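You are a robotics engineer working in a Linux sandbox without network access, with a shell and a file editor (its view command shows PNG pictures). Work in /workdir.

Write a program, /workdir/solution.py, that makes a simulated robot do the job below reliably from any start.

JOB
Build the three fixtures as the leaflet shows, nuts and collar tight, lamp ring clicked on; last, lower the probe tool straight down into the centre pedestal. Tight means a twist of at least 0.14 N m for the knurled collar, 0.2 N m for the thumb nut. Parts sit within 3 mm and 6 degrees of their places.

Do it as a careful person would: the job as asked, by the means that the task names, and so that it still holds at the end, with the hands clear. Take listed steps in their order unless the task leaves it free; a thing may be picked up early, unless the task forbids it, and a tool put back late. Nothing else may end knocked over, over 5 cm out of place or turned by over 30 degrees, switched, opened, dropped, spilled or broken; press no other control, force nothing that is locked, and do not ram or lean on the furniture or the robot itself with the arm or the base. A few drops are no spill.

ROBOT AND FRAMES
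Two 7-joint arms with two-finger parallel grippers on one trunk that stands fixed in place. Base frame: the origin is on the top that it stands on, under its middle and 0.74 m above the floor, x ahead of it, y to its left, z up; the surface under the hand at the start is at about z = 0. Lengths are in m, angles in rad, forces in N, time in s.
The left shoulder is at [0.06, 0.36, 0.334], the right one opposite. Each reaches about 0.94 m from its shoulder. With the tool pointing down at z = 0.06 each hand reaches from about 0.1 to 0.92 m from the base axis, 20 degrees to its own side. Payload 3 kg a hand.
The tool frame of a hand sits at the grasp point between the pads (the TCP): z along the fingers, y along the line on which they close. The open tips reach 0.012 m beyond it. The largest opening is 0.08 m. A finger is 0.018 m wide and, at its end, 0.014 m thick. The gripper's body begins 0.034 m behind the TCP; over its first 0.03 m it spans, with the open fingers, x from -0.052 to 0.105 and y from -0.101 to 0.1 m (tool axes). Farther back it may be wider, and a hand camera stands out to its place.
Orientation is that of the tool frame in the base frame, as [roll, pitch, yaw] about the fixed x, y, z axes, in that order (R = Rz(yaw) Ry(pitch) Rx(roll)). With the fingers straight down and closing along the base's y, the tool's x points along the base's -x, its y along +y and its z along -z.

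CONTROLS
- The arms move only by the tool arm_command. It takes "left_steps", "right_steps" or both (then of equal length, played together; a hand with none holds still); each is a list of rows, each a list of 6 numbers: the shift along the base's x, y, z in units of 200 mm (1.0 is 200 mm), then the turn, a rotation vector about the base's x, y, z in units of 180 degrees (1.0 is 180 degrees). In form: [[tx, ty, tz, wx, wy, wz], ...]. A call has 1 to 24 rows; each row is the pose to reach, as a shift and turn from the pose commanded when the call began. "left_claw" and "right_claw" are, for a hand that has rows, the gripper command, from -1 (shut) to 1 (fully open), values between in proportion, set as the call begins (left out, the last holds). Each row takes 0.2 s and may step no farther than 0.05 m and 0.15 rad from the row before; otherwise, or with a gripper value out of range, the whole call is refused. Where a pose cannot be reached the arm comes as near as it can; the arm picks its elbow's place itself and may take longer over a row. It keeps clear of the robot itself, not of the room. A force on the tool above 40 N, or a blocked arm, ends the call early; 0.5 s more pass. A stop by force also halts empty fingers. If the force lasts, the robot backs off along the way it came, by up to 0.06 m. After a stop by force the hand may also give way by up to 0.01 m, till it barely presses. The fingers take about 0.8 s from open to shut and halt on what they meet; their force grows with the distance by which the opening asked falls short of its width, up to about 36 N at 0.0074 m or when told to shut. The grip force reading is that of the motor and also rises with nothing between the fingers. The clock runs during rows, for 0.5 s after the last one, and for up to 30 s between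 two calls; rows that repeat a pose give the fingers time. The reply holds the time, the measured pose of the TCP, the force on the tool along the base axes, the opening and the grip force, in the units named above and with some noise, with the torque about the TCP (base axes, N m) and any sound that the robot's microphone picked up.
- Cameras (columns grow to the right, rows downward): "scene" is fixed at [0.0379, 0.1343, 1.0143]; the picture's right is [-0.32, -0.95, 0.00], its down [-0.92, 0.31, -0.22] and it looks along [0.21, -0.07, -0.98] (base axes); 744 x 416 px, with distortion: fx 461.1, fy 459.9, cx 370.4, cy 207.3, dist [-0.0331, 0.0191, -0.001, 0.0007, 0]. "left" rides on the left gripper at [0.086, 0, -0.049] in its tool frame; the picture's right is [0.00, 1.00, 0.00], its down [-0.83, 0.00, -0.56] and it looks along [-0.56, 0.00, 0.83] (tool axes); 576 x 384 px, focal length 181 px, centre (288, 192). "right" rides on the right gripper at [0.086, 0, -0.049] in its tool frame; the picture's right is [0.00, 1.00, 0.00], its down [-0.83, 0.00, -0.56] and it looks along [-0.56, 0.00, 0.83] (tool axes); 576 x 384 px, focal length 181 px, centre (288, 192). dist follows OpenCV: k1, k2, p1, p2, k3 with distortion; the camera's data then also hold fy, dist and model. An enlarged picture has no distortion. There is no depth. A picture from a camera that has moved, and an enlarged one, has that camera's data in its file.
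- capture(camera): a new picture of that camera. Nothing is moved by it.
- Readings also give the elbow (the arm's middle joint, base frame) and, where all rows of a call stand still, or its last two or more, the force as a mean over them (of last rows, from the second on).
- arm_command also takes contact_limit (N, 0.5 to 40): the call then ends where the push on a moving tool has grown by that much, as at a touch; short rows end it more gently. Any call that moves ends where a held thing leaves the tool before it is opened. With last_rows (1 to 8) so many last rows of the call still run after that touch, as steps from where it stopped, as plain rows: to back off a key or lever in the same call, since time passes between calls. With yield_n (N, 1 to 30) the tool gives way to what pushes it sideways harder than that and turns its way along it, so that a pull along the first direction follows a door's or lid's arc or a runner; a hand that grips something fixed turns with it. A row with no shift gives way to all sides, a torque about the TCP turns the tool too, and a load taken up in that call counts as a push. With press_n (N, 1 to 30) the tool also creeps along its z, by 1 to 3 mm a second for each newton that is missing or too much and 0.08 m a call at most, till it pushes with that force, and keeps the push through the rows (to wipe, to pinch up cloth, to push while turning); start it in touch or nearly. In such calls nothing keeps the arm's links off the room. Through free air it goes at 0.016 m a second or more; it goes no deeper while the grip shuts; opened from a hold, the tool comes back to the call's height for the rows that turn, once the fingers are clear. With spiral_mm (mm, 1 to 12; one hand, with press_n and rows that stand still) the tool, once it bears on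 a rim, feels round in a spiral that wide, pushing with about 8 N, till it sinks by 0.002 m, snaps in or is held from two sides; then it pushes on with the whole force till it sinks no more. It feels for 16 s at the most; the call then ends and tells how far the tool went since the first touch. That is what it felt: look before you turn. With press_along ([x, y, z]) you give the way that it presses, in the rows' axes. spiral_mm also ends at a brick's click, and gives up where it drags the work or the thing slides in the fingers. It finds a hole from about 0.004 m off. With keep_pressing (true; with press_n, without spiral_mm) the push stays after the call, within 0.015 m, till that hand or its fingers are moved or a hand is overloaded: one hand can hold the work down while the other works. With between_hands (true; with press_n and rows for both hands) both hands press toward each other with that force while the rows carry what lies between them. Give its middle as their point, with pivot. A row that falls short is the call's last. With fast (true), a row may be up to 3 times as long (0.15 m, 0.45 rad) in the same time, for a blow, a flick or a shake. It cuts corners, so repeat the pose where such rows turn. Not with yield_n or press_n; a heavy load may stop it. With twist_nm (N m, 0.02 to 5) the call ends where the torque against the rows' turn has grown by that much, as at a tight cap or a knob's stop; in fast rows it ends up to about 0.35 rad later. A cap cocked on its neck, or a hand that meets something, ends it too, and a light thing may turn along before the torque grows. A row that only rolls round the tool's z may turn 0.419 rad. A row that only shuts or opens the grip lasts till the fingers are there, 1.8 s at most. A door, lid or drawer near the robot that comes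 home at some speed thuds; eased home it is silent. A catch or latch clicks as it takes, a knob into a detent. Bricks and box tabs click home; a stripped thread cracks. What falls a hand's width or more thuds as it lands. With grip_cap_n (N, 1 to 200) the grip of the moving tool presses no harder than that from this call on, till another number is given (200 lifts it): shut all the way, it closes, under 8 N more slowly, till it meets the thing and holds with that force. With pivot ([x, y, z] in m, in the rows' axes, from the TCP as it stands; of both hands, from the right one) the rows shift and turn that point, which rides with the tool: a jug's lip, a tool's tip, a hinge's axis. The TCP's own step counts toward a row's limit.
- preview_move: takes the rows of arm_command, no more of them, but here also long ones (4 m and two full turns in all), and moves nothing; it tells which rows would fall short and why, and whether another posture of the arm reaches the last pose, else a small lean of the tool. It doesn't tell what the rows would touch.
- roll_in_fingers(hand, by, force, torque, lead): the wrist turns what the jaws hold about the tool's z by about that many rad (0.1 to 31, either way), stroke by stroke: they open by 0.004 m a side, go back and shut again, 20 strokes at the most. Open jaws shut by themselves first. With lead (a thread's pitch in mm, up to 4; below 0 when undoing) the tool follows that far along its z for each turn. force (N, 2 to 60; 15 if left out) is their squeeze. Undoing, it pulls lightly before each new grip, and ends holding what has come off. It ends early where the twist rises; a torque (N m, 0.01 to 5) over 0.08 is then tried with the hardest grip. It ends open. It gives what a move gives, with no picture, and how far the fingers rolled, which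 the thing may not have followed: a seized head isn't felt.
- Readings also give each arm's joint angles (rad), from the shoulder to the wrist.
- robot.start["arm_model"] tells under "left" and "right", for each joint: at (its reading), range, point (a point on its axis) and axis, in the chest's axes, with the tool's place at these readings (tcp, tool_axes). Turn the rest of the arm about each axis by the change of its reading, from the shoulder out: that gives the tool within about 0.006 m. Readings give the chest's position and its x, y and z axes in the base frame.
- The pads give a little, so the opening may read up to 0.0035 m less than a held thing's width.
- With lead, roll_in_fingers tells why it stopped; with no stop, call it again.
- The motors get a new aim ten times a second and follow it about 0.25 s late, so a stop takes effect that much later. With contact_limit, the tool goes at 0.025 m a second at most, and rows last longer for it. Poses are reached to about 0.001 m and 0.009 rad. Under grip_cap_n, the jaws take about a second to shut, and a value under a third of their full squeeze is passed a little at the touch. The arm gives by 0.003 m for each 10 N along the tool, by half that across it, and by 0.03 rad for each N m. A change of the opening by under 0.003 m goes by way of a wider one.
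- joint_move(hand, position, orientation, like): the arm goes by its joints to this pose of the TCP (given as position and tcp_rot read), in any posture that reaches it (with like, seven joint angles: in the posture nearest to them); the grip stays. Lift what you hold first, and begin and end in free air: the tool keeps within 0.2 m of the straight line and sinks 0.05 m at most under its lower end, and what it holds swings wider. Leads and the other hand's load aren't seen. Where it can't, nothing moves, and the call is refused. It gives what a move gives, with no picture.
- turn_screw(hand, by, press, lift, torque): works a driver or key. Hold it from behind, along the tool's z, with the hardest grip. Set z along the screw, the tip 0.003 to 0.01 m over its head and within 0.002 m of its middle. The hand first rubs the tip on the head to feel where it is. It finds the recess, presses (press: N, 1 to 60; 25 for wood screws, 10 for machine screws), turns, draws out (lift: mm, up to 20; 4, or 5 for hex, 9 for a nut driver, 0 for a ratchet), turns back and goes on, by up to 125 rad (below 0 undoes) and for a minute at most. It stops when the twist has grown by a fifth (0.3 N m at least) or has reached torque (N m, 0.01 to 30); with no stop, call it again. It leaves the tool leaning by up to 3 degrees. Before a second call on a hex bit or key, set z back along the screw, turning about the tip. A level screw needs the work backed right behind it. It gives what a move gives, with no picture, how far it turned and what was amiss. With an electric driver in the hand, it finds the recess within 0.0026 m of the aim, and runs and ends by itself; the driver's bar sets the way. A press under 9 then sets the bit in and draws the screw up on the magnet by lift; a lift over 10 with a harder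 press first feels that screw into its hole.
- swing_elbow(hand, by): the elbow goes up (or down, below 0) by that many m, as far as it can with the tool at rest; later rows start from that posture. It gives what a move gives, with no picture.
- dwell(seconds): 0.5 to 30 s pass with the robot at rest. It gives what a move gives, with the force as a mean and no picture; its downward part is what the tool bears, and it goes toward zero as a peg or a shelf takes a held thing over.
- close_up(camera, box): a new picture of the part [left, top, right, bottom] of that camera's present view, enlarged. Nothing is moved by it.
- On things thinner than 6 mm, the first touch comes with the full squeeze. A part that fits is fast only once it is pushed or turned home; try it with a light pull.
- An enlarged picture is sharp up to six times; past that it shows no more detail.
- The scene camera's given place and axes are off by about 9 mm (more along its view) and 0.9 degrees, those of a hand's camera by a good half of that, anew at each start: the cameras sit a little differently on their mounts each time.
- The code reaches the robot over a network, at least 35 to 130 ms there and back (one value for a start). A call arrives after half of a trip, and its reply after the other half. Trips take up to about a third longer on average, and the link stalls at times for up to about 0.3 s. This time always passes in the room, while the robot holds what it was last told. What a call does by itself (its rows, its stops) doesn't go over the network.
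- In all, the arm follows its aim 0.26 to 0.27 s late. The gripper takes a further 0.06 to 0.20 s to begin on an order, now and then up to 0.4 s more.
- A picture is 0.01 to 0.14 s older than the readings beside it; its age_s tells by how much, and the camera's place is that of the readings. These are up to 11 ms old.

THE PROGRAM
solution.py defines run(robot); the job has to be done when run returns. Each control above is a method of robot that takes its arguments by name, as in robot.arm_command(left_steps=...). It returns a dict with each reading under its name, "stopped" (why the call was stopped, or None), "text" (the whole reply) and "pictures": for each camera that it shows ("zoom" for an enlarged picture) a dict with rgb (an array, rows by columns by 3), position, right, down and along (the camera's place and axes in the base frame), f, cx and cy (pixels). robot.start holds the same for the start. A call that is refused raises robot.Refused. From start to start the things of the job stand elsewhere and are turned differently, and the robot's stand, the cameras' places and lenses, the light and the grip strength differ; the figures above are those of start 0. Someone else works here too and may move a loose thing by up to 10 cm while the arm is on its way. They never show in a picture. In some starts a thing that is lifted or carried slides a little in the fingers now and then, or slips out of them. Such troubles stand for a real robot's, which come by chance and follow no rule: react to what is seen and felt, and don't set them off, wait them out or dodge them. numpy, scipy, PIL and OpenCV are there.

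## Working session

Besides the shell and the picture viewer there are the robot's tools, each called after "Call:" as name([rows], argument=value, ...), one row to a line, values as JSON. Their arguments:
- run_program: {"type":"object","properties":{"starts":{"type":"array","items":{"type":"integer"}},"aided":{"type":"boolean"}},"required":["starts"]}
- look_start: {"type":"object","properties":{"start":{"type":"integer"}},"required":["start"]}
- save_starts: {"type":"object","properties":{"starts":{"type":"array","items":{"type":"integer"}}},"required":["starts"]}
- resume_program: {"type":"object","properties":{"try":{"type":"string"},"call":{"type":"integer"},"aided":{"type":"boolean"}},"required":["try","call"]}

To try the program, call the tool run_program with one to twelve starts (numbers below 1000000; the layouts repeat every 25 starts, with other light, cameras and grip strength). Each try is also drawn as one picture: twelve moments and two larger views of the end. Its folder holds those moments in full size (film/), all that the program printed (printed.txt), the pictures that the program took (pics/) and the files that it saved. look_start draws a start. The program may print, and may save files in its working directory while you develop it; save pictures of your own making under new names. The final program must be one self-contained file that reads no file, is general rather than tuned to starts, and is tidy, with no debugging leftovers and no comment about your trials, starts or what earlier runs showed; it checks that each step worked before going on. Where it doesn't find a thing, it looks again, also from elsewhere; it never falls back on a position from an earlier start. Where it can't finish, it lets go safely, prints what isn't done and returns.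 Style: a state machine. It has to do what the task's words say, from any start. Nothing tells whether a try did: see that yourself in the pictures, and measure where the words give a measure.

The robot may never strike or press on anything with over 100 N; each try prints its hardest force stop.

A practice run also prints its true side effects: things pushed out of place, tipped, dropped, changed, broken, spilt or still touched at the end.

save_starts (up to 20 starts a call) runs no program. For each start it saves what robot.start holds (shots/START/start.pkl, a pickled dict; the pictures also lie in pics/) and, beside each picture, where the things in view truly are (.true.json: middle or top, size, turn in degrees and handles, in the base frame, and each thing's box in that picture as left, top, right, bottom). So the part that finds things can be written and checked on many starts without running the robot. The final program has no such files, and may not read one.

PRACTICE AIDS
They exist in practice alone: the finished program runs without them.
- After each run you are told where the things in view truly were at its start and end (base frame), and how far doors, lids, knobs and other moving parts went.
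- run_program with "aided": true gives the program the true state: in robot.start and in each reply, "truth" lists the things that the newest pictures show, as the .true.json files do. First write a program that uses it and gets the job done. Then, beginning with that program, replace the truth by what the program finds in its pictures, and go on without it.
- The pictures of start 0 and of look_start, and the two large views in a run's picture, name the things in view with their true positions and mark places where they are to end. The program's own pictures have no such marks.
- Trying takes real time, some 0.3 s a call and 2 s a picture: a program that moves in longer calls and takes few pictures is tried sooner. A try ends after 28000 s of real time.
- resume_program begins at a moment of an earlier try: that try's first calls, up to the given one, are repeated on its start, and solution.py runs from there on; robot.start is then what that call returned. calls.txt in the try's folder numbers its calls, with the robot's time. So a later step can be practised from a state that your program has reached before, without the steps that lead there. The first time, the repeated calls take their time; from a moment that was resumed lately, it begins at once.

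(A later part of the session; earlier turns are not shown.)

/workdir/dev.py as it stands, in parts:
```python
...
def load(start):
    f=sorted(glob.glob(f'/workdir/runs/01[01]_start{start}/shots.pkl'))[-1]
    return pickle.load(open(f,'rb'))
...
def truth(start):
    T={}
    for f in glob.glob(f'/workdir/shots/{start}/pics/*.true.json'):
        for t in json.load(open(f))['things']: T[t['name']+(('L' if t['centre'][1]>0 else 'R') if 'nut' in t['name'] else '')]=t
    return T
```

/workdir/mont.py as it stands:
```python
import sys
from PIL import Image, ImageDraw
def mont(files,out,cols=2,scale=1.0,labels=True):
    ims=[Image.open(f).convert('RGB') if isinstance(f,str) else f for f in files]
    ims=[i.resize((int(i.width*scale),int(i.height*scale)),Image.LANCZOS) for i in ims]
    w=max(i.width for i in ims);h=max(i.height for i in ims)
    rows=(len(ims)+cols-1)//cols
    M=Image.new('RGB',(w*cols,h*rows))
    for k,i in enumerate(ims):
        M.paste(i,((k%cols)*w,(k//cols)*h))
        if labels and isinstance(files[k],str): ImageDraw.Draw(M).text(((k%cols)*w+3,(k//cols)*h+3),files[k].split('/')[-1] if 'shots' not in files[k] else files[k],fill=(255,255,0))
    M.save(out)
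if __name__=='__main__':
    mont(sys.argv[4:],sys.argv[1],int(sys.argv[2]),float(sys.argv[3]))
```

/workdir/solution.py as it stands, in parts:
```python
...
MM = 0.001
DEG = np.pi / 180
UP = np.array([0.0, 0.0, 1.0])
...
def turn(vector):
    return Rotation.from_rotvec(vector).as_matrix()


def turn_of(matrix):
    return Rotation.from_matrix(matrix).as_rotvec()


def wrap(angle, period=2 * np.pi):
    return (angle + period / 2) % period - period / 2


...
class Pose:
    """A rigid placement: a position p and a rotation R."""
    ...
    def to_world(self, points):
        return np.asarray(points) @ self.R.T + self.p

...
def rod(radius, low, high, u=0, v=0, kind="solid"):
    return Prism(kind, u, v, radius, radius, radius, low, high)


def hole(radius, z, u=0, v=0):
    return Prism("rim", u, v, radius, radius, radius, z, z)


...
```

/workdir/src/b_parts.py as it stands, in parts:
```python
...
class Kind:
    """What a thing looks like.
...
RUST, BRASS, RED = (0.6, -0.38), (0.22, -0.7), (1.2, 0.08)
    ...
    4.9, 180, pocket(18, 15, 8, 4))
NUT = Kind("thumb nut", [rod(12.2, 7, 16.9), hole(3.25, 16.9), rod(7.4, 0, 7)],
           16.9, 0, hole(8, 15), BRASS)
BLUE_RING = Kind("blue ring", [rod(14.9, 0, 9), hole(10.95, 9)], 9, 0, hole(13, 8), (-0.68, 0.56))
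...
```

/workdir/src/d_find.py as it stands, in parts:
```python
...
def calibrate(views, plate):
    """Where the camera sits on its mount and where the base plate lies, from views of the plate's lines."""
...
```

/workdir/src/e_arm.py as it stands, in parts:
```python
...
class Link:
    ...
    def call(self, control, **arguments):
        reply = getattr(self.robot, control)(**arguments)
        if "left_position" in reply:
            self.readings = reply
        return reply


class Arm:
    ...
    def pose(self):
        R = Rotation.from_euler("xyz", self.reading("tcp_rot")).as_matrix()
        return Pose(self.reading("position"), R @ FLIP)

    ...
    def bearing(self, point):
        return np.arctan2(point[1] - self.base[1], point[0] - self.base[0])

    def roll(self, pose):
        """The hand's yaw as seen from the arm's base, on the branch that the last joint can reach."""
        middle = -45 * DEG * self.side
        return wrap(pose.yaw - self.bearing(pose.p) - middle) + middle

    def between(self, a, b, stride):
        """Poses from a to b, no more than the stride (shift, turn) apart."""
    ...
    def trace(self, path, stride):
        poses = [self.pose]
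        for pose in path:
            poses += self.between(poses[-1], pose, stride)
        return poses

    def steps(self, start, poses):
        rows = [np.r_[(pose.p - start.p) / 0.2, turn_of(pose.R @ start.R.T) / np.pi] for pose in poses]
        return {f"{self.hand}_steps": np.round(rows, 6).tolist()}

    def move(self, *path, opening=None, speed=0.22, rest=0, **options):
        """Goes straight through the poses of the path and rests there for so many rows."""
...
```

```bash
cd /workdir; cat src/c_fit.py src/d_find.py
```

```text
# ---------------------------------------------------------------- pictures and edge fitting

class View:
    """One picture, with the place of the hand that took it and of the camera on that hand."""

    def __init__(self, picture, hand, mount, blockers=()):
        self.f = picture["f"]
        self.middle = np.array([picture["cx"], picture["cy"]]) - 0.5
        self.size = np.array(picture["rgb"].shape[1::-1])
        self.hand, self.camera = hand, hand * mount
        self.blockers = list(blockers)
        self.smooth = cv2.GaussianBlur(picture["rgb"].astype(np.float32), (0, 0), 0.8)
        self.grey = np.median(np.log(self.smooth[::6, ::6].reshape(-1, 3) + 8), 0)

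    def project(self, points, camera=None):
        q = (camera or self.camera).to_local(points)
        depth = np.maximum(q[..., 2], 1e-3)
        return self.middle + self.f * q[..., :2] / depth[..., None], depth

    def inside(self, pixels, margin=2):
        return ((pixels >= margin) & (pixels <= self.size - 1 - margin)).all(-1)

    def sample(self, pixels, image=None):
        pixels = np.clip(pixels, -9, 9999).astype(np.float32)
        flat = pixels.reshape(len(pixels), -1, 2)
        image = self.smooth if image is None else image
        found = cv2.remap(image, flat, None, cv2.INTER_LINEAR, borderMode=cv2.BORDER_REPLICATE)
        return found.reshape(pixels.shape[:-1] + image.shape[2:])

    def on_plane(self, pixels, z):
        rays = np.c_[(np.atleast_2d(pixels) - self.middle) / self.f, np.ones(len(np.atleast_2d(pixels)))]
        rays = rays @ self.camera.R.T
        return self.camera.p + rays * ((z - self.camera.p[2]) / rays[:, 2:])


def given_camera(picture):
    axes = np.array([picture["right"], picture["down"], picture["along"]], float).T
    return Pose(picture["position"], Rotation.from_matrix(axes).as_matrix())


RAY_STEPS = np.array([1.2, 2.2, 3.5, 5, 7, 10, 13, 17, 21, 26, 32, 38, 45, 53, 62, 72]) * MM


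def hidden(points, eye, pose, shape, margin):
    """Which points the shape at this pose hides from the eye."""
    samples = points[:, None] + unit(eye - points)[:, None] * RAY_STEPS[:, None]
    local = pose.to_local(samples)
    covered = np.zeros(len(points), bool)
    for prism in bodies(shape):
        covered |= prism.distance(local).min(1) < margin
    return covered


def visible_edges(shape, pose, view, spacing):
    """The shape's edge points that the view sees: points and tangents (part frame), prism numbers."""
    eye = pose.to_local(view.camera.p)
    points, tangents, owners = [], [], []
    for number, prism in enumerate(shape):
        if prism.kind == "bulk":
            continue
        xy, normals = prism.outline(spacing)
        along = np.c_[-normals[:, 1], normals[:, 0], np.zeros(len(xy))]
        facing = ((eye[:2] - xy) * normals).sum(1) > 0.15 * np.abs(eye[2] - prism.low)
        every = np.ones(len(xy), bool)
        rings = [(prism.high, every if eye[2] > prism.high else facing & (prism.kind == "solid"))]
        if prism.kind == "solid":
            rings.append((prism.low, facing if eye[2] > prism.low else every))
            fine, outward = prism.outline(0.15 * MM if prism.corner > 0.4 * MM else spacing)
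            if (np.abs(eye[:2] - prism.centre) > prism.half).any():
                ahead = prism.centre - eye[:2]
                rays = fine - eye[:2]
                bearing = np.arctan2(rays @ [-ahead[1], ahead[0]], rays @ ahead)
                heights = np.arange(prism.low + 0.8 * MM, prism.high - 0.7 * MM, spacing)
                if np.linalg.norm(ahead) > 0.3 * abs(eye[2] - prism.high):
                    for k in (bearing.argmin(), bearing.argmax()):
                        points.append(np.c_[np.tile(fine[k], (len(heights), 1)), heights])
                        tangents.append(np.tile(UP, (len(heights), 1)))
                        owners.append(np.full(len(heights), number))
        for z, keep in rings:
            points.append(np.c_[xy, np.full(len(xy), z)][keep])
            tangents.append(along[keep])
            owners.append(np.full(keep.sum(), number))
    points, tangents, owners = np.vstack(points), np.vstack(tangents), np.concatenate(owners)
    world = pose.to_world(points)
    keep = view.inside(view.project(world)[0], 4) & ~hidden(world, view.camera.p, pose, shape, -0.25 * MM)
    for other_pose, other_shape in view.blockers:
        keep &= ~hidden(world, view.camera.p, other_pose, other_shape, 0.5 * MM)
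    return points[keep], tangents[keep], owners[keep]


class Edges:
    """The edge strength across each visible edge point of a shape in one view."""

    def __init__(self, shape, pose, view, reach, spacing):
        self.view = view
        self.points, tangents, self.owners = visible_edges(shape, pose, view, spacing)
        if len(self.points) == 0:
            return
        world = pose.to_world(self.points)
        self.pixels, depth = view.project(world)
        along = unit(view.project(world + tangents @ pose.R.T * 0.1 * MM)[0] - self.pixels + 1e-9)
        self.normals = along[:, ::-1] * [1, -1]
        self.scale = depth / view.f
        width = min(reach / np.median(self.scale) + 1.5, 110)
        self.offsets = np.arange(-round(2 * width), round(2 * width) + 1) / 2
        wide = np.arange(-round(2 * width) - 6, round(2 * width) + 7) / 2
        spots = self.pixels[:, None] + wide[:, None] * self.normals[:, None]
        profile = sum(view.sample(spots + k * along[:, None]) for k in (-1.5, 0, 1.5)) / 3
        before, after = profile[:, 3:-9], profile[:, 9:-3]
        self.response = np.linalg.norm(after - before, axis=-1)
        level = np.maximum(np.linalg.norm(before, axis=-1), np.linalg.norm(after, axis=-1))
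        self.strength = self.response / (level + 40)
        printed = np.array([prism.kind == "line" for prism in shape])[self.owners]
        if printed.any():
            grey = profile[printed].mean(-1)
            self.response[printed] = (grey[:, :-12] + grey[:, 12:]) / 2 - grey[:, 6:-6]
            sides = np.minimum(grey[:, :-12], grey[:, 12:])
            self.strength[printed] = np.maximum(sides - grey[:, 6:-6], 0) / (sides + 25)
        self.strength[~view.inside(spots[:, 6:-6])] = 0

    def match(self, reach):
        """For each point the best edge near it: its pixel and how much it counts."""
        r, rows = self.response, np.arange(len(self.points))
        peak = np.zeros(r.shape, bool)
        peak[:, 1:-1] = (r[:, 1:-1] >= r[:, :-2]) & (r[:, 1:-1] > r[:, 2:])
        distance = self.offsets * self.scale[:, None]
        width = np.maximum(reach, 1.5 * self.scale)[:, None]
        merit = peak * self.strength / (self.strength + 0.25) * np.exp(-(distance / width) ** 2)
        k = np.clip(merit.argmax(1), 1, r.shape[1] - 2)
        left, top, right = r[rows, k - 1], r[rows, k], r[rows, k + 1]
        nudge = np.clip((left - right) / np.minimum(2 * (left - 2 * top + right), -1e-6), -0.5, 0.5)
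        self.found = self.pixels + (self.offsets[k] + nudge / 2)[:, None] * self.normals
        self.weight = np.clip((self.strength[rows, k] - 0.025) / 0.07, 0, 1) * peak[rows, k]

    def errors(self, pose, camera=None):
        pixels = self.view.project(pose.to_world(self.points), camera)[0]
        return ((pixels - self.found) * self.normals).sum(1) * self.scale


def nudged(pose, step, axes, pivot):
    """The pose shifted and turned by a step of six numbers, given along axes and about a pivot."""
    R = turn(axes @ step[3:])
    return Pose(pivot + R @ (pose.p - pivot) + axes @ step[:3], R @ pose.R)


class Fit:
    """A fitted pose, with the share of the expected edges that the pictures confirm."""

    def __init__(self, pose, support, count):
        self.pose, self.support, self.count = pose, support, count


def fit_shape(shape, guess, views, spread, reach=1.5 * MM, axes=None, pivot=None):
    """Fits a shape to the edges in the views. spread: how far each of the six freedoms may be off."""
    axes = np.eye(3) if axes is None else axes
    pivot = guess.p if pivot is None else pivot
    spread = np.maximum(np.array(spread, float), 1e-7)
    spacing = np.clip(shape_size(shape) / 25, 0.6 * MM, 5 * MM)
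    step = np.zeros(6)
    reaches = [r for r in np.array([5, 3, 2, 1.2, 0.8]) * MM if r < reach]
    for reach in [reach] + reaches + [0.5 * MM, 0.4 * MM]:
        pose = nudged(guess, step, axes, pivot)
        sets = [Edges(shape, pose, view, 1.5 * reach, spacing) for view in views]
        sets = [edges for edges in sets if len(edges.points)]
        if not sets:
            return Fit(guess, 0.0, 0)
        for edges in sets:
            edges.match(reach)
        weight = np.concatenate([edges.weight for edges in sets])
        pixel = np.concatenate([edges.scale for edges in sets])

        def errors(trial):
            placed = nudged(guess, trial, axes, pivot)
            return np.concatenate([edges.errors(placed) for edges in sets])

        error = errors(step)
        slope = np.array([errors(step + 1e-5 * e) - error for e in np.eye(6)]).T / 1e-5
        noise = np.maximum(reach / 2.5, 0.6 * pixel)
        change = np.zeros(6)
        for _ in range(6):
            w = 0.15 * weight / (noise ** 2 + (error + slope @ change) ** 2)
            system = slope.T @ (slope * w[:, None]) + np.diag(spread ** -2)
            change = np.linalg.solve(system, -slope.T @ (w * error) - step / spread ** 2)
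        step = step + change
    close = np.abs(errors(step)) < np.maximum(0.45 * MM, 1.1 * pixel)
    return Fit(nudged(guess, step, axes, pivot), float(np.mean(close * np.minimum(2 * weight, 1))), len(close))


def scan_shape(shape, guess, views, steps, axes=None, pivot=None, keep=1):
    """Tries many small steps (rows of six numbers) and returns the poses whose edges match best."""
    axes = np.eye(3) if axes is None else axes
    pivot = guess.p if pivot is None else pivot
    size = shape_size(shape)
    score = np.zeros(len(steps))
    for view in views:
        points, tangents, _ = visible_edges(shape, guess, view, max(size / 14, MM))
        if len(points) == 0:
            continue
        world = guess.to_world(points)
        pixels, depth = view.project(world)
        along = unit(view.project(world + tangents @ guess.R.T * 0.1 * MM)[0] - pixels + 1e-9)
        doubled = np.c_[along[:, 1] ** 2 - along[:, 0] ** 2, -2 * along[:, 0] * along[:, 1]]
        field = edge_field(view.smooth, max(0.45 * MM * view.f / np.median(depth), 0.7))
        for rotation in np.unique(steps[:, 3:], axis=0):
            chosen = np.flatnonzero((steps[:, 3:] == rotation).all(1))
            turned = nudged(guess, np.r_[0, 0, 0, rotation], axes, pivot).to_world(points)
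            spots = view.project(turned + (steps[chosen, :3] @ axes.T)[:, None])[0]
            agree = (view.sample(spots, field) * doubled).sum(-1) * view.inside(spots, 0)
            score[chosen] += np.maximum(agree, 0).mean(1)
    weights = np.array([1, 1, 1, size, size, size])
    best = []
    while len(best) < keep and score.max() > -1:
        k = score.argmax()
        best.append(nudged(guess, steps[k], axes, pivot))
        score[np.linalg.norm((steps - steps[k]) * weights, axis=1) < 2.2 * MM] = -1
    return best or [guess]


def edge_field(image, blur):
    """Edge direction at each pixel as a doubled angle, its length saturating with contrast."""
    gx, gy = (cv2.Sobel(image, cv2.CV_32F, *d, ksize=3, scale=0.125) for d in ((1, 0), (0, 1)))
    xx, yy, xy = (gx * gx).sum(-1), (gy * gy).sum(-1), (gx * gy).sum(-1)
    floor = (0.03 * np.linalg.norm(image, axis=-1) + 1.5) ** 2
    field = np.dstack([xx - yy, 2 * xy]) / (xx + yy + floor)[..., None]
    return cv2.GaussianBlur(field.astype(np.float32), (0, 0), blur)


def search_shape(shape, guess, views, steps, spread, axes=None, pivot=None, keep=3):
    """A scan followed by a fit of its best results."""
    starts = scan_shape(shape, guess, views, steps, axes, pivot, keep)
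    fits = [fit_shape(shape, start, views, spread, 1.2 * MM, axes, pivot) for start in starts]
    return max(fits, key=lambda fit: fit.support)


# ---------------------------------------------------------------- searching the table

def tint_match(kind, colours, view):
    """How well colours (0 to 255) agree with the kind's tint, from 0 to 1."""
    logs = np.log(colours + 8) - view.grey
    tints = logs[..., ::2] - logs[..., 1:2]
    if not kind.tint.any():
        return np.clip(2 - np.linalg.norm(tints, axis=-1) / 0.16, 0, 1)
    way = unit(kind.tint)
    along, across = tints @ way, np.abs(tints @ [-way[1], way[0]])
    return np.clip(along / (0.25 * kind.tint @ way), 0, 1) * np.clip(2 - across / (0.22 * np.abs(along) + 0.02), 0, 1)


def tint_share(kind, pose, views):
    """The share of the thing's surface that shows its colour."""
    xy = kind.paint.outline(kind.size / 8)[0]
    points = pose.to_world(np.c_[xy, np.full(len(xy), kind.paint.high)])
    shares = [np.zeros(1)]
    for view in views:
        pixels = view.project(points)[0]
        shares.append(tint_match(kind, view.sample(pixels), view)[view.inside(pixels)])
    return np.concatenate(shares).mean()


def flatten(kind, views, z, low, high, pitch):
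    """Edge directions and tint of the views on the level plane at height z; rows run along x."""
    xs, ys = (np.arange(low[k], high[k], pitch) for k in (0, 1))
    grid = np.stack(np.broadcast_arrays(xs[:, None], ys[None, :], z), -1)
    layers = np.zeros((3,) + grid.shape[:2], np.float32)
    for view in views:
        pixels = view.project(grid)[0]
        seen = view.inside(pixels, -0.5)
        if seen.any():
            image = view.sample(pixels)
            layers[:2, seen] = edge_field(image, 1.1)[seen].T
            layers[2, seen] = tint_match(kind, image[seen], view)
    return layers


def template(kind, yaw, pitch):
    """What the layers of flatten() hold at the thing's face."""
    half = int(kind.size / pitch) + 2
    kernel = np.zeros((2 * half + 1, 2 * half + 1, 3), np.float32)
    R = turn(UP * yaw)[:2, :2]
    face = [p.outline(pitch / 2) for p in kind.shape if p.kind != "bulk" and abs(p.high - kind.face) < 2 * MM]
    points, normals = (np.vstack(x) @ R.T for x in zip(*face))
    doubled = np.c_[normals[:, 1] ** 2 - normals[:, 0] ** 2, 2 * normals[:, 0] * normals[:, 1]]
    np.add.at(kernel[..., :2], tuple(np.round(points / pitch + half).astype(int).T), doubled / len(points))
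    points = kind.paint.outline(pitch)[0] @ R.T
    np.add.at(kernel[..., 2], tuple(np.round(points / pitch + half).astype(int).T), 0.5 / len(points))
    return kernel


def candidates(kind, views, zone, foot=0.0, count=12):
    """Level poses in the zone (two corners) at which edges and tint best match the thing's face."""
    pitch = MM if kind.size < 25 * MM else 1.5 * MM if kind.size < 90 * MM else 3 * MM
    low, high = np.min(zone, 0) - kind.size, np.max(zone, 0) + kind.size
    layers = flatten(kind, views, foot + kind.face, low, high, pitch)
    yaws = np.arange(0, kind.period, 2.5 * pitch / kind.size) if kind.period else np.zeros(1)
    best, best_yaw = np.zeros(layers.shape[1:]), np.zeros(layers.shape[1:])
    for yaw in yaws:
        kernel = template(kind, yaw, pitch)
        score = sum(cv2.filter2D(layers[k], -1, kernel[..., k], borderType=cv2.BORDER_CONSTANT) for k in range(3))
        best_yaw[score > best] = yaw
        best = np.maximum(best, score)
    radius = int(0.3 * kind.size / pitch) + 2
    for _ in range(count):
        i, j = np.unravel_index(best.argmax(), best.shape)
        if best[i, j] < 0.5:
            return
        yield Pose.level(np.r_[low + np.array([i, j]) * pitch, foot], best_yaw[i, j])
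        best[max(i - radius, 0):i + radius + 1, max(j - radius, 0):j + radius + 1] = 0


def clashes(kind, pose, things):
    """Whether a thing at this pose would stand in, or right under, one of the others."""
    points = pose.to_world(kind.skin[::3])
    for other in things:
        local = other.pose.to_local(points)
        if other.kind is LEAFLET:
            inside = (np.abs(local[:, 0]) < 0.215) & (local[:, 2] < 0)
        else:
            inside = distance(other.kind.shape, local) < -2 * MM
        if inside.mean() > 0.08:
            return True
    return False


def half_turns(kind, pose):
    return [pose, pose * Pose.level((0, 0, 0), np.pi)] if kind.period > np.pi else [pose]


def find_loose(kind, views, zone, things, foot=0.0):
    """The best fit of a loose part that rests at the height foot, or None."""
    spread = [3 * MM, 3 * MM, 0.2 * MM, 0.002, 0.002, 0.1]
    if kind is STEEL:
        spread[2:5] = 10 * MM, 0.3, 0.3
    starts = (pose for pose in candidates(kind, views, zone, foot)
              if tint_share(kind, pose, views) > 0.5 and not clashes(kind, pose, things))
    fits = []
    for start in islice(starts, 3):
        fits += [fit_shape(kind.shape, pose, views, spread, 2 * MM) for pose in half_turns(kind, start)]
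        if max(fit.support for fit in fits) > 0.72:
            break
    return max((fit for fit in fits if fit.support > 0.42), key=lambda fit: fit.support, default=None)


def find_rack(kind, views, zone, things):
    """The best fit of a rack together with what it holds, or None."""
    shape = kind.shape + [prism for part, u, z in SLOTS.get(kind, ()) for prism in moved(part.shape, u, z)]
    steps = step_grid((27 * MM, 1.5 * MM), (18 * MM, 1.5 * MM), 0, 0, 0, (3 * DEG, 1.5 * DEG))
    starts = (pose for pose in candidates(kind, views, zone)
              if tint_share(kind, pose, views) > 0.25 and not clashes(kind, pose, things))
    fits = [search_shape(shape, start * Pose.level((0, 0, 0), yaw), views, steps,
                         [3 * MM, 3 * MM, 0.2 * MM, 0.002, 0.002, 0.05], start.R, keep=1)
            for start in islice(starts, 2) for yaw in ((0, np.pi) if kind in SLOTS else (0,))]
    return max((fit for fit in fits if fit.support > 0.4), key=lambda fit: fit.support, default=None)


def find_leaflet(views, plate):
    """The leaflet, which stands beyond the base plate and faces the robot, or None."""
    guess = plate * Pose((0, 0.17, 0), turn([LEAFLET_SLOPE, 0, 0]))
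    steps = step_grid((0.2, 4 * MM), (0.075, 3 * MM), 0, 0, 0, (18 * DEG, DEG))
    spread = [5 * MM, 5 * MM, 0.3 * MM, 0.02, 0.002, 0.03]
    starts = scan_shape(LEAFLET.shape, guess, views, steps, plate.R, keep=4)
    fit = max((fit_shape(LEAFLET.shape, start, views, spread, 4 * MM, plate.R) for start in starts), key=lambda f: f.support)
    return fit if fit.support > 0.4 else None


def calibrate(views, plate):
    """Where the camera sits on its mount and where the base plate lies, from views of the plate's lines."""
    sets = []
    for view in views:
        steps = step_grid((18 * MM, 1.5 * MM), (18 * MM, 1.5 * MM), (8 * MM, 4 * MM), 0, 0, 0)
        fit = search_shape(BASE_PLATE.shape, plate, [view], steps, [0.01, 0.01, 0.01, 0.02, 0.02, 0.03], pivot=view.hand.p * [1, 1, 0])
        if fit.support > 0.45:
            edges = Edges(BASE_PLATE.shape, fit.pose, view, MM, 3 * MM)
            edges.match(0.5 * MM)
            edges.weight *= (np.abs(edges.errors(fit.pose)) < 0.4 * MM) * np.where(edges.owners > 0, 1, 0.1)
            sets.append(edges)
    if len(sets) < len(views) - 1:
        return None
    spread = np.array([8 * MM] * 3 + [DEG] * 3 + [20 * MM, 20 * MM, 0.2 * MM, 0.1 * DEG, 0.1 * DEG, 3 * DEG])

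    def placed(x):
        return CAMERA * Pose(x[:3], turn(x[3:6])), nudged(plate, x[6:], np.eye(3), plate.p)

    def errors(x):
        mount, pose = placed(x)
        misses = [e.errors(pose, e.view.hand * mount) * e.weight / np.linalg.norm(e.weight) for e in sets]
        return np.r_[np.concatenate(misses) / (0.12 * MM), x / spread]

    solved = least_squares(errors, np.zeros(12), x_scale=spread)
    calibrate.debug = (len(sets), np.sqrt(2 * solved.cost / len(sets)) * 0.12)
    return placed(solved.x)
```

```bash
cd /workdir; cat src/e_arm.py; cat dev.py; cat t2.py
```

```text
# ---------------------------------------------------------------- the arms

# The hand frame is the tool frame turned over: z runs up the fingers, the camera sits at -x.
FLIP = np.diag([-1.0, 1.0, -1.0])
CAMERA = Pose([-0.086, 0, 0.049], turn([0, -np.arcsin(0.5617), 0]) @ np.array([[0, 1, 0], [1, 0, 0], [0, 0, -1.0]]))
FOCAL, PICTURE = 181.1, np.array([576, 384])
FULL_OPENING = 80 * MM
TIP = 12 * MM


def gripper(opening):
    """The hand as prisms in the hand frame."""
    half = opening / MM / 2
    shape = [box(32, 101, 12, 34, 100, kind="bulk"), box(12, 20, 2, 39, 75, u=41, kind="bulk"),
             box(10, 13, 2, 42, 72, u=-86, kind="bulk"), box(38, 13, 2, 54, 75, u=-70, kind="bulk")]
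    for side in (-1, 1):
        shape += [box(9, 7, 1, -12, 5, v=side * (half + 7), kind="bulk"),
                  box(10.5, 10, 1, 5, 18, v=side * (half + 10), kind="bulk"),
                  box(10.5, 13, 1, 18, 34, v=side * (half + 13), kind="bulk")]
    return shape


def hand_pose(p, yaw, lean=0.0):
    """lean > 0 points the fingers toward the camera's side."""
    return Pose(p, turn(UP * yaw) @ turn([0, lean, 0]))


Shot = namedtuple("Shot", "picture pose opening")


class Link:
    """The robot with its newest readings."""

    def __init__(self, robot):
        self.robot, self.readings = robot, robot.start

    def call(self, control, **arguments):
        reply = getattr(self.robot, control)(**arguments)
        if "left_position" in reply:
            self.readings = reply
        return reply


class Arm:
    """One arm with its gripper and camera. Its poses are hand frames."""

    def __init__(self, link, hand):
        self.link, self.hand = link, hand
        self.side = 1 if hand == "left" else -1
        start = link.robot.start
        self.base = np.array(start["arm_model"][hand]["point"][0]) * [1, 1, 0]
        self.mount = CAMERA
        self.shots = [Shot(start["pictures"][hand], self.pose, self.opening)]
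        self.match_readings()

    def reading(self, name):
        return self.link.readings[f"{self.hand}_{name}"]

    @property
    def pose(self):
        R = Rotation.from_euler("xyz", self.reading("tcp_rot")).as_matrix()
        return Pose(self.reading("position"), R @ FLIP)

    @property
    def opening(self):
        return self.reading("opening")

    def bearing(self, point):
        return np.arctan2(point[1] - self.base[1], point[0] - self.base[0])

    def roll(self, pose):
        """The hand's yaw as seen from the arm's base, on the branch that the last joint can reach."""
        middle = -45 * DEG * self.side
        return wrap(pose.yaw - self.bearing(pose.p) - middle) + middle

    def between(self, a, b, stride):
        """Poses from a to b, no more than the stride (shift, turn) apart."""
        yaw_a, yaw_b = (self.roll(pose) + self.bearing(pose.p) for pose in (a, b))
        if abs(wrap(yaw_b - yaw_a)) < 25 * DEG:
            yaw_b = yaw_a + wrap(yaw_b - yaw_a)
        swing_a, swing_b = (turn_of(turn(-UP * pose.yaw) @ pose.R) for pose in (a, b))
        angle = np.hypot(yaw_b - yaw_a, np.linalg.norm(swing_b - swing_a)) + 0.3 * np.linalg.norm(swing_b - swing_a)
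        n = max(int(np.ceil(max(np.linalg.norm(b.p - a.p) / stride[0], angle / stride[1]))), 1)
        return [Pose(a.p + t * (b.p - a.p), turn(UP * (yaw_a + t * (yaw_b - yaw_a))) @ turn(swing_a + t * (swing_b - swing_a)))
                for t in np.arange(1, n + 1) / n]

    def trace(self, path, stride):
        poses = [self.pose]
        for pose in path:
            poses += self.between(poses[-1], pose, stride)
        return poses

    def steps(self, start, poses):
        rows = [np.r_[(pose.p - start.p) / 0.2, turn_of(pose.R @ start.R.T) / np.pi] for pose in poses]
        return {f"{self.hand}_steps": np.round(rows, 6).tolist()}

    def move(self, *path, opening=None, speed=0.22, rest=0, **options):
        """Goes straight through the poses of the path and rests there for so many rows."""
        poses = self.trace(path, (speed * 0.2, 0.14))
        poses += poses[-1:] * rest
        if opening is not None:
            options[f"{self.hand}_claw"] = float(np.clip(2 * opening / FULL_OPENING - 1, -1, 1))
        for k in range(0, len(poses) - 1, 24):
            reply = self.link.call("arm_command", **self.steps(poses[k], poses[k + 1:k + 25]), **options)
            if reply["stopped"]:
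                break
        return reply

    def eye_at(self, point, yaw, lean=0.0):
        """The hand pose that puts the camera at the point."""
        pose = hand_pose((0, 0, 0), yaw, lean)
        return pose.shifted(point - (pose * CAMERA).p)

    def match_readings(self):
        """Finds by how much the places given with the pictures differ from the arm's readings."""
        given = [given_camera(shot.picture) for shot in self.shots]
        misses = [camera.p - (shot.pose * CAMERA).p for camera, shot in zip(given, self.shots)]
        rows = [np.c_[np.eye(3), camera.R[:, 2]] for camera in given] + [[0, 0, 0.1, 0]]
        x = np.linalg.lstsq(np.vstack(rows), np.r_[np.concatenate(misses), 0], rcond=None)[0]
        self.bias, self.given_mount = x[:3], CAMERA * Pose(UP * x[3])

    def view(self, shot):
        hand = given_camera(shot.picture).shifted(-self.bias) * self.given_mount.inv()
        return View(shot.picture, hand, self.mount, [(hand, gripper(shot.opening))])

    def shoot(self, window=None):
        """A picture, or an enlarged window (left, top, right, bottom) of it."""
        if window is None:
            picture = self.link.call("capture", camera=self.hand)["pictures"][self.hand]
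        else:
            picture = self.link.call("close_up", camera=self.hand, box=[int(x) for x in window])["pictures"]["zoom"]
        return Shot(picture, self.pose, self.opening)

    def look(self, points, margin=4):
        """The sharpest picture that shows all the points."""
        q = (self.pose * self.mount).to_local(np.atleast_2d(points))
        pixels = np.clip(PICTURE / 2 + FOCAL * q[:, :2] / np.maximum(q[:, 2:], 0.01), 0, PICTURE)
        low, high = pixels.min(0) - margin, pixels.max(0) + margin
        size = np.ceil(np.clip(((high - low) / PICTURE).max(), 1 / 6, 1) * 192) * PICTURE / 192
        corner = np.clip(np.round((low + high - size) / 2), 0, PICTURE - size)
        return self.shoot(np.r_[corner, corner + size])


"""helpers for offline work"""
import pickle,glob,os
from PIL import Image
from mont import mont
_src=''.join(open(f).read() for f in sorted(glob.glob('/workdir/src/[a-y]_*.py')))
exec(compile(_src,'solution_src','exec'))
np.set_printoptions(precision=2,suppress=True,linewidth=200)
def overlay(view,items,gamma=0.7,crop=None,scale=1,size=None):
    im=(255*(view.smooth/255)**gamma).astype(np.uint8)
    if scale!=1: im=cv2.resize(im,None,fx=scale,fy=scale,interpolation=cv2.INTER_CUBIC)
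    allp=[]
    for shape,pose in items:
        e=Edges(shape,pose,view,0.6*MM,np.clip(shape_size(shape)/25,0.6*MM,3*MM))
        if not len(e.points): continue
        e.match(0.4*MM); ok=(np.abs(e.errors(pose))<np.maximum(0.45*MM,1.1*e.scale))&(e.weight>0.25)
        allp.append(e.pixels)
        for p,o in zip(e.pixels,ok):
            cv2.circle(im,tuple(int(round(x*16)) for x in (p+.5)*scale-.5),12,(0,255,0) if o else (255,0,255),-1,cv2.LINE_AA,4)
    I=Image.fromarray(im)
    if crop and allp:
        a=np.vstack(allp)*scale; lo=a.min(0)-crop; hi=a.max(0)+crop
        I=I.crop((int(max(lo[0],0)),int(max(lo[1],0)),int(min(hi[0],I.width)),int(min(hi[1],I.height))))
    if size:
        k=min(size[0]/I.width,size[1]/I.height); I=I.resize((int(I.width*k),int(I.height*k)),Image.LANCZOS)
    return I.rotate(180)
def show(P): return '(%.1f %.1f %.1f yaw %.1f tilt %.1f)'%(*(P.p*1000),P.yaw/DEG,P.tilt/DEG)
import json
def load(start):
    f=sorted(glob.glob(f'/workdir/runs/01[01]_start{start}/shots.pkl'))[-1]
    return pickle.load(open(f,'rb'))
class FakeArm(Arm):
    def __init__(s,S,h):
        s.hand=h; s.side=1 if h=='left' else -1; s.mount=CAMERA; s.S=[x for x in S if x['hand']==h]
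        for x in s.S:
            seen=given_camera(x['pic'])*CAMERA.inv()
            x['shot']=Shot(x['pic'],Pose(x['read'] if 'read' in x else seen.p-x['bias'],seen.R),x['opening'])
        s.shots=[x['shot'] for x in s.S if x['tag'] in('full','cal')]; s.match_readings()
    def views(s,tag): return [s.view(x['shot']) for x in s.S if x['tag']==tag]
def arms(st):
    S=load(st); A={h:FakeArm(S,h) for h in HANDS}
    f=f'/workdir/cache/mounts{st}.pkl'
    if os.path.exists(f):
        M=pickle.load(open(f,'rb'))
        for h in HANDS: A[h].mount=Pose(*M[h])
    return A
def truth(start):
    T={}
    for f in glob.glob(f'/workdir/shots/{start}/pics/*.true.json'):
        for t in json.load(open(f))['things']: T[t['name']+(('L' if t['centre'][1]>0 else 'R') if 'nut' in t['name'] else '')]=t
    return T
from dev import *
import time,sys
cv2.setNumThreads(1)
for st in map(int,sys.argv[1:]):
    A=arms(st); T=truth(st); t0=time.time()
    plate=Pose.level((0.31,-0.05,0),-90*DEG); things=[Thing(BASE_PLATE,plate)]
    f=find_leaflet(A['left'].views('full')+A['right'].views('full'),plate)
    out=['leaf %s %.2f %.0fs'%(show(f.pose),f.support,time.time()-t0) if f else 'NO LEAFLET']
    if f: things.append(Thing(LEAFLET,f.pose))
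    for h,ks in {'left':[PARTS_RACK,NUT,BLUE_RING,LAMP_RING,ROTARY,STEEL,STAND,CELL,COLLAR],'right':[TOOL_RACK,NUT,HOUSING,PEDESTAL,NEST]}.items():
        a=A[h]; V=a.views('tile'); zone=np.array([(0.08,0.0),(0.53,0.52*a.side)])
        for k in ks:
            t=time.time()
            f=(find_rack if k in(PARTS_RACK,TOOL_RACK,STAND) else find_loose)(k,V,zone,[x for x in things if not(k is STAND and x.kind is STEEL)])
            if not f: out.append('NO '+k.name); continue
            things.append(Thing(k,f.pose))
            for part,u,z in SLOTS.get(k,()): things.append(Thing(part,f.pose*Pose((u*MM,0,z*MM))))
            tr=T.get(k.name+(h[0].upper() if k is NUT else ''))
            tp={'parts rack':(0.405,0.225),'tool rack':(0.405,-0.325),'plate stand':(0.33,0.213)}.get(k.name, tr and tr['centre'][:2])
            if tp is None: out.append('nut(%.0f %.0f) %.2f'%(*f.pose.p[:2]*1000,f.support)); continue
            e=np.linalg.norm(f.pose.p[:2]-tp)*1000; dy=wrap(f.pose.yaw-(tr['yaw'] if tr else -90)*DEG,k.period if k not in SLOTS else 2*np.pi)/DEG if k.period else 0
            out.append('%s %.2f'%(k.name[:5],f.support)+(' ERR %.0f/%.0f'%(e,dy) if e>2 or abs(dy)>2 else '')+(' tilt %.0f/%d z%.0f/%.0f'%(f.pose.tilt/DEG,tr['tilt'],f.pose.p[2]*1000+2.5,tr['centre'][2]*1000) if k is STEEL else ''))
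    print(st,'; '.join(out),'%.0fs'%(time.time()-t0),flush=True)
```

View /workdir/start0/pics/000_scene.png

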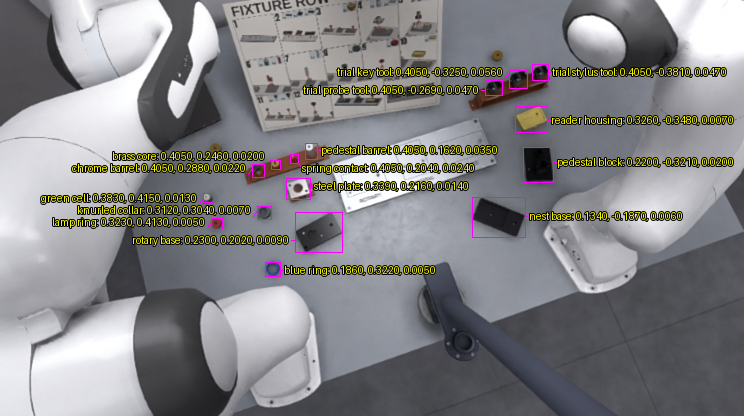

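```bash
cd /workdir; cat body.py; ls v | head -100; python3 - <<'E'
from dev import *
for st in range(12):
    T=truth(st)
    print(st, '; '.join('%s %.0f,%.0f,%.0f y%.0f'%(k[:9],*np.array(t['centre'])*1000,t['yaw']) for k,t in T.items() if not any(x in k for x in('tool','chrome','core','contact','barrel','rack'))))
print(json.dumps(T,indent=0)[:1500])
E
```

```text
def run(robot):
    link=Link(robot); arms={h:Arm(link,h) for h in HANDS}
    def pv(arm,*path):
        poses=arm.trace(path,(0.06,0.35))
        while len(poses)>25: poses=[poses[0]]+poses[1:][::-2][::-1]
        t=link.call('preview_move',**arm.steps(poses[0],poses[1:]))['text']
        return 'ok' if 'every row is in reach' in t else t[t.find('(row'):][:60]
    r=arms['right']; r.move(r.pose.shifted(UP*0.03),hand_pose((0.36,-0.48,0.3),0))
    a=arms['left']
    a.move(hand_pose((0.36,0.36,0.2),0))
    def at(az,r,z,off,lean): return hand_pose(a.base+[r*np.cos(az*DEG),r*np.sin(az*DEG),z],(az+off)*DEG,lean*DEG)
    for az,lean,off,z in [(0,l,0,0.015) for l in(0,15,30,38,45,50)]+[(0,45,o,0.015) for o in(-45,-30,-15,15,30,45)]+[(-35,45,0,0.015),(30,45,0,0.015),(0,45,0,0.03),(0,60,0,0.03),(0,45,0,0.06),(0,30,30,0.015),(0,30,-45,0.015),(0,30,60,0.015),(0,30,90,0.015),(0,30,-90,0.015),(0,0,45,0.015),(0,0,-45,0.015),(0,0,90,0.015),(0,0,-90,0.015),(0,0,-135,0.015),(0,0,-180,0.015),(0,0,0,0.07),(0,0,0,0.15)]:
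        lo,hi=0.09,0.29; why=''
        for i in range(6):
            m=(lo+hi)/2; t=pv(a,at(az,0.3,0.12,off,lean),at(az,max(m+0.03,0.2) if lean>20 else m,z+0.05,off,lean),at(az,m,z,off,lean))
            if t=='ok': hi=m
            else: lo=m; why=t
        print(az,lean,off,z,'%.0f'%(hi*1000),why[8:44])
a.png
b.png
c.png
d.png
0 rotary ba 230,202,9 y-80; steel pla 339,216,14 y-91; blue ring 186,322,5 y-59; pedestal  220,-321,20 y-108; green cel 383,415,13 y-109; nest base 134,-187,6 y-132; reader ho 326,-348,7 y-85; knurled c 312,304,7 y-84; lamp ring 323,413,5 y-75
1 rotary ba 200,75,9 y-86; steel pla 261,228,3 y-75; blue ring 200,283,5 y-67; pedestal  208,-456,20 y-70; green cel 377,412,13 y-116; nest base 199,-245,6 y-55; reader ho 325,-344,7 y-95; knurled c 315,307,7 y-80; lamp ring 386,373,5 y-93
2 rotary ba 247,206,9 y-106; steel pla 325,174,5 y-91; blue ring 180,302,5 y-79; pedestal  218,-448,20 y-104; green cel 341,338,13 y-102; nest base 178,-261,6 y-69; reader ho 269,-313,7 y-67; knurled c 322,292,7 y-110; lamp ring 256,324,5 y-75
3 rotary ba 136,98,9 y-124; steel pla 323,257,4 y-94; blue ring 234,194,5 y-59; pedestal  318,-467,20 y-74; green cel 422,374,13 y-102; nest base 249,-306,6 y-98; reader ho 337,-328,7 y-101; knurled c 226,260,7 y-88; lamp ring 297,406,5 y-109
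4 rotary ba 119,115,9 y-112; steel pla 268,174,3 y-99; blue ring 209,294,5 y-80; pedestal  249,-383,20 y-83; green cel 440,406,13 y-119; nest base 215,-254,6 y-66; reader ho 329,-321,7 y-92; knurled c 325,305,7 y-64; thumb nut 457,351,9 y-102
5 rotary ba 251,222,9 y-98; steel pla 326,180,9 y-56; blue ring 181,248,5 y-110; pedestal  315,-455,20 y-116; green cel 297,307,13 y-64; nest base 181,-207,6 y-82; reader ho 296,-298,7 y-102; knurled c 339,340,7 y-97; lamp ring 305,419,5 y-95
6 rotary ba 225,217,9 y-88; steel pla 313,253,4 y-88; blue ring 160,289,5 y-98; pedestal  267,-447,20 y-103; green cel 289,409,13 y-95; nest base 205,-290,6 y-70; reader ho 328,-347,7 y-74; knurled c 348,326,7 y-96; lamp ring 352,387,5 y-118
7 rotary ba 267,237,9 y-90; steel pla 347,206,11 y-91; blue ring 144,238,5 y-102; pedestal  293,-416,20 y-111; green cel 311,366,13 y-97; nest base 185,-333,6 y-84; reader ho 319,-294,7 y-96; knurled c 322,320,7 y-55; lamp ring 179,384,5 y-117
8 rotary ba 235,205,9 y-80; steel pla 330,215,14 y-89; blue ring 338,366,5 y-83; green cel 217,393,13 y-114; knurled c 348,288,7 y-81; lamp ring 378,416,5 y-83; thumb nut 485,344,9 y-62; thumb nut 461,-395,9 y-80; leaflet 571,-35,133 y-86
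9 rotary ba 195,203,9 y-82; steel pla 344,198,10 y-93; blue ring 231,311,5 y-101; pedestal  214,-352,20 y-100; green cel 316,268,13 y-61; nest base 137,-231,6 y-91; reader ho 330,-285,7 y-98; knurled c 338,333,7 y-91; lamp ring 254,384,5 y-76
10 steel pla 290,237,4 y-124; blue ring 223,249,5 y-67; pedestal  183,-435,20 y-97; green cel 220,366,13 y-113; nest base 156,-196,6 y-120; reader ho 242,-316,7 y-53; knurled c 311,307,7 y-75; lamp ring 273,365,5 y-124; thumb nut 467,381,9 y-117
11 rotary ba 171,185,9 y-91; steel pla 249,251,3 y-88; blue ring 186,314,5 y-67; pedestal  320,-397,20 y-90; green cel 456,403,13 y-112; nest base 159,-207,6 y-74; reader ho 289,-315,7 y-97; knurled c 309,323,7 y-62; lamp ring 352,419,5 y-68
{
"rotary base": {
"name": "rotary base",
"centre": [
0.171,
0.185,
0.009
],
"size": [
0.092,
0.052,
0.017
],
"yaw": -91.0,
"tilt": 0,
"foot_top_z": [
0.0,
0.017
]
},
"steel plate": {
"name": "steel plate",
"centre": [
0.249,
0.251,
0.003
],
"size": [
0.044,
0.038,
0.005
],
"yaw": -88.0,
"tilt": 0,
"foot_top_z": [
0.0,
0.005
]
},
"chrome barrel": {
"name": "chrome barrel",
"centre": [
0.405,
0.288,
0.022
],
"size": [
0.02,
0.02,
0.036
],
"yaw": -90.0,
"tilt": 0,
"foot_top_z": [
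0.004,
0.04
],
"box": [
181,
45,
208,
67
]
},
"blue ring": {
"name": "blue ring",
"centre": [
0.186,
0.314,
0.005
],
"size": [
0.03,
0.03,
0.009
],
"yaw": -67.0,
"tilt": 0,
"foot_top_z": [
0.0,
0.009
]
},
"brass core": {
"name": "brass core",
"centre": [
0.405,
0.246,
0.02
],
"size": [
0.018,
0.018,
0.031
],
"yaw": -90.0,
"tilt": 0,
"foot_top_z": [
0.004,
0.035
],
"box": [
148,
47,
173,
66
]
},
"trial key tool": {
"name": "trial key tool",
"centre": [
0.405,
-0.325,
0.056
],
"size": [
0.043,
0.021,
0.062
],
"yaw": -90.0,
"tilt": 0,
"foot_top_z": [
0.026,
0.087
]
},
"pedestal block": {
"name": "pedestal block",
"centre": [
0.32,
-0.397,
0.02
],
"size": [
0.061,
0.08,
0.04
],
"yaw": -90.0,
"tilt": 0,
"foot_top_z": [
0.0,
0.04
]
},
"green cell": {
"name": "green cell",
"centre": [
0.456,
0.403,
0.013
],
"size": [
0.014,
0.014,
0.025
],
"yaw": -112.0,
"tilt": 0,
"foot_top_z": [
0.0,
0.025
],
"box": [
284,
94,
294,
107
]
},
"spring contact": {
"name": "spring contact",
"centre": [
0.405,
0.204,
0.024
],
"si
```

```bash
cd /workdir; python3 - <<'E'
import re
s=open('src/d_find.py').read()
s=s.replace("    calibrate.debug = (len(sets), np.sqrt(2 * solved.cost / len(sets)) * 0.12)\n","")
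open('src/d_find.py','w').write(s)
s=open('src/b_parts.py').read()
s=s.replace('''NUT = Kind("thumb nut", [rod(12.2, 7, 16.9), hole(3.25, 16.9), rod(7.4, 0, 7)],
           16.9, 0, hole(8, 15), BRASS)''','''NUTS = [Kind(name, [rod(12.2, 7, 16.9), hole(3.25, 16.9), rod(7.4, 0, 7)], 16.9, 0, hole(8, 15), BRASS)
        for name in ("first thumb nut", "second thumb nut")]''')
open('src/b_parts.py','w').write(s)

s=open('src/e_arm.py').read()
old=s[s.index("    def between(self"):s.index("    def trace(self")]
new='''    def between(self, a, b, stride):
        """Poses from a to b along an arc round the arm's base, no more than the stride (shift, turn) apart."""
        ends = np.array([np.r_[np.linalg.norm((pose.p - self.base)[:2]), self.bearing(pose.p), pose.p[2], self.roll(pose),
                               turn_of(turn(-UP * pose.yaw) @ pose.R)] for pose in (a, b)])
        change = ends[1] - ends[0]
        if abs(wrap(change[3])) < 25 * DEG:
            change[3] = wrap(change[3])
        length = np.linalg.norm(change[:3] * [1, ends[:, 0].max(), 1])
        angle = np.hypot(change[1] + change[3], np.linalg.norm(change[4:])) + 0.3 * np.linalg.norm(change[4:])
        n = max(int(np.ceil(max(length / stride[0], angle / stride[1]))), 1)
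        rows = ends[0] + np.arange(1, n + 1)[:, None] / n * change
        return [Pose(self.base + [r * np.cos(bearing), r * np.sin(bearing), z], turn(UP * (bearing + roll)) @ turn(swing))
                for r, bearing, z, roll, *swing in rows]

'''
s=s.replace(old,new)
s=s.replace('''    def eye_at(self''','''    def settle(self, pose, within=0.15 * MM):
        """Corrects the arm until it reads the pose."""
        for _ in range(5):
            now = self.pose
            if np.linalg.norm(now.p - pose.p) < within and np.linalg.norm(turn_of(now.R @ pose.R.T)) < 20 * within:
                break
            self.move(pose, rest=1)

    def set_opening(self, opening):
        return self.move(self.pose, opening=opening)

    def in_range(self, pose):
        """A quick test of whether the elbow and the last joint allow the pose."""
        span = np.linalg.norm(pose.to_world(UP * 0.21) - self.shoulder)
        return 0.268 < span < 0.8 and abs(self.roll(pose) + 45 * DEG * self.side) < 150 * DEG

    def can_follow(self, path):
        poses = self.trace(path, (0.06, 0.35))
        picks = np.unique(np.linspace(1, len(poses) - 1, 24).round().astype(int))
        return "every row is in reach" in self.link.call("preview_move", **self.steps(poses[0], [poses[k] for k in picks]))["text"]

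    def eye_at(self''')
s=s.replace('''        self.base = np.array(start["arm_model"][hand]["point"][0]) * [1, 1, 0]
''','''        self.base = np.array(start["arm_model"][hand]["point"][0]) * [1, 1, 0]
        self.shoulder = self.base + UP * start["chest position"][2]
''')
open('src/e_arm.py','w').write(s)
E
python3 - <<'E'
import pickle,glob
f=sorted(glob.glob('/workdir/shots/0/start.pkl'))[0]
s=pickle.load(open(f,'rb'))
print([k for k in s]); print(s['chest position']); print(s['arm_model']['left']['point'])
E
ls runs/011_start2; cat runs/011_start2/calls.txt | head -20; sed -n 1,60p runs/011_start2/solution.py 2>/dev/null | head -5; cat t1.py | head -40
```

```text
['stopped', 'text', 'clock', 'left_position', 'left_tcp_rot', 'left_wrist_force', 'left_ft_torque', 'left_opening', 'left_gripper_force', 'left_joint angles', 'left_elbow', 'right_position', 'right_tcp_rot', 'right_wrist_force', 'right_ft_torque', 'right_opening', 'right_gripper_force', 'right_joint angles', 'right_elbow', 'chest position', 'chest axes', 'pictures', 'arm_model']
[-0.0001, -0.0, 0.3338]
[[0.06, 0.36, 0.0], [0.06, 0.36, 0.0], [-0.0333, 0.3618, 0.302], [0.0455, 0.3588, 0.3263], [0.4129, 0.3462, 0.1881], [0.4129, 0.3462, 0.1881], [0.5009, 0.3432, 0.0811]]
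calls.txt
film
film.png
pics
printed.txt
shots.pkl
solution.py
1 2.4 s arm_command
2 5.4 s arm_command
3 5.5 s capture
4 5.5 s close_up
5 5.6 s close_up
6 5.7 s close_up
7 5.8 s close_up
8 7.8 s arm_command
9 7.8 s close_up
10 7.9 s close_up
11 8.0 s close_up
12 8.1 s close_up
13 9.7 s arm_command
14 9.8 s capture
15 9.8 s close_up
16 9.9 s close_up
17 10.0 s close_up
18 10.1 s close_up
19 12.1 s arm_command
20 12.2 s close_up
"""Builds the three fixtures of the FIXTURE ROW leaflet with two arms and their hand cameras."""
import re

import cv2
import numpy as np
from kin import *
import sys
for r,z,lean,off in eval(sys.argv[1]):
    P=hand_pose((r,0,z),np.pi+off*DEG,lean*DEG); out=[]
    for q0 in ([-0.25,0.5,0.3,2.6,2.6,-0.3,0.5],):
        x,ok=best(P,np.array(q0)); print(r,z,lean,off,ok,x,flush=True)
    x,ok=best(P,np.array([0,0,0,2.6,0,0.5,-3.1])); print('     normal',ok,x)
```

```bash
cd /workdir; sed -n '/^def run/,$p' runs/011_start2/solution.py; sed -n '/^SHOTS\|^def survey\|^def log/,/^def run/p' runs/011_start2/solution.py | head -60; head -c 1500 runs/011_start2/printed.txt
```

```text
def run(robot):
    link=Link(robot); arms={h:Arm(link,h) for h in HANDS}; out=[]
    def keep(tag,arm,view_window=None,points=None):
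        before=arm.bias.copy()
        calls=[]
        orig=link.call
        def spy(c,**k):
            r=orig(c,**k); calls.append(r); return r
        link.call=spy
        v=arm.look(points) if points is not None else arm.picture(view_window)
        link.call=orig
        pic=list(calls[-1]['pictures'].values())[0]
        out.append(dict(read=np.array(arm.reading('position')),tag=tag,hand=arm.hand,pic=pic,opening=arm.opening,bias=arm.bias.copy(),q=arm.reading('joint angles'),truth=calls[-1].get('truth')))
    plate=Pose.level((0.311,-0.05,0),-90*DEG)
    for h,arm in arms.items():
        arm.move(arm.pose.shifted(UP*max(0,0.33-arm.pose.p[2])),arm.eye_at(np.array([0.31,0.27*arm.side,0.36]),0,20*DEG),rest=3)
    for h,arm in arms.items():
        keep('full',arm)
        for l in (96,288):
            for t in (0,128): keep('tile',arm,(l,t,l+192,t+128))
        arm.move(arm.eye_at(np.array([0.42,0.37*arm.side,0.38]),0,30*DEG),rest=3)
        for l in (96,288):
            for t in (0,128): keep('tile2',arm,(l,t,l+192,t+128))
        arm.move(hand_pose((0.38,0.45*arm.side,0.25),0))
    for h,arm in arms.items():
        c=plate.p+UP*0.115
        for u,roll in ((-0.12*arm.side,50),(0,50),(0,-50),(0,-150),(0.12*arm.side,-60)):
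            p=plate.to_world([u,0,0.115]); 
            arm.move(hand_pose(p,arm.bearing(p)+roll*DEG*arm.side),rest=3)
            keep('cal',arm,(156,62,420,238))
        keep('fingers',arm,(168,180,408,340)); arm.move(arm.pose,opening=0.02,rest=6); keep('fingers2',arm,(228,215,348,295)); arm.move(arm.pose,opening=0.08)
        arm.move(hand_pose((0.33,0,0.2),0),hand_pose((0.38,0.45*arm.side,0.25),0))
    pickle.dump(out,open('shots.pkl','wb'))
```

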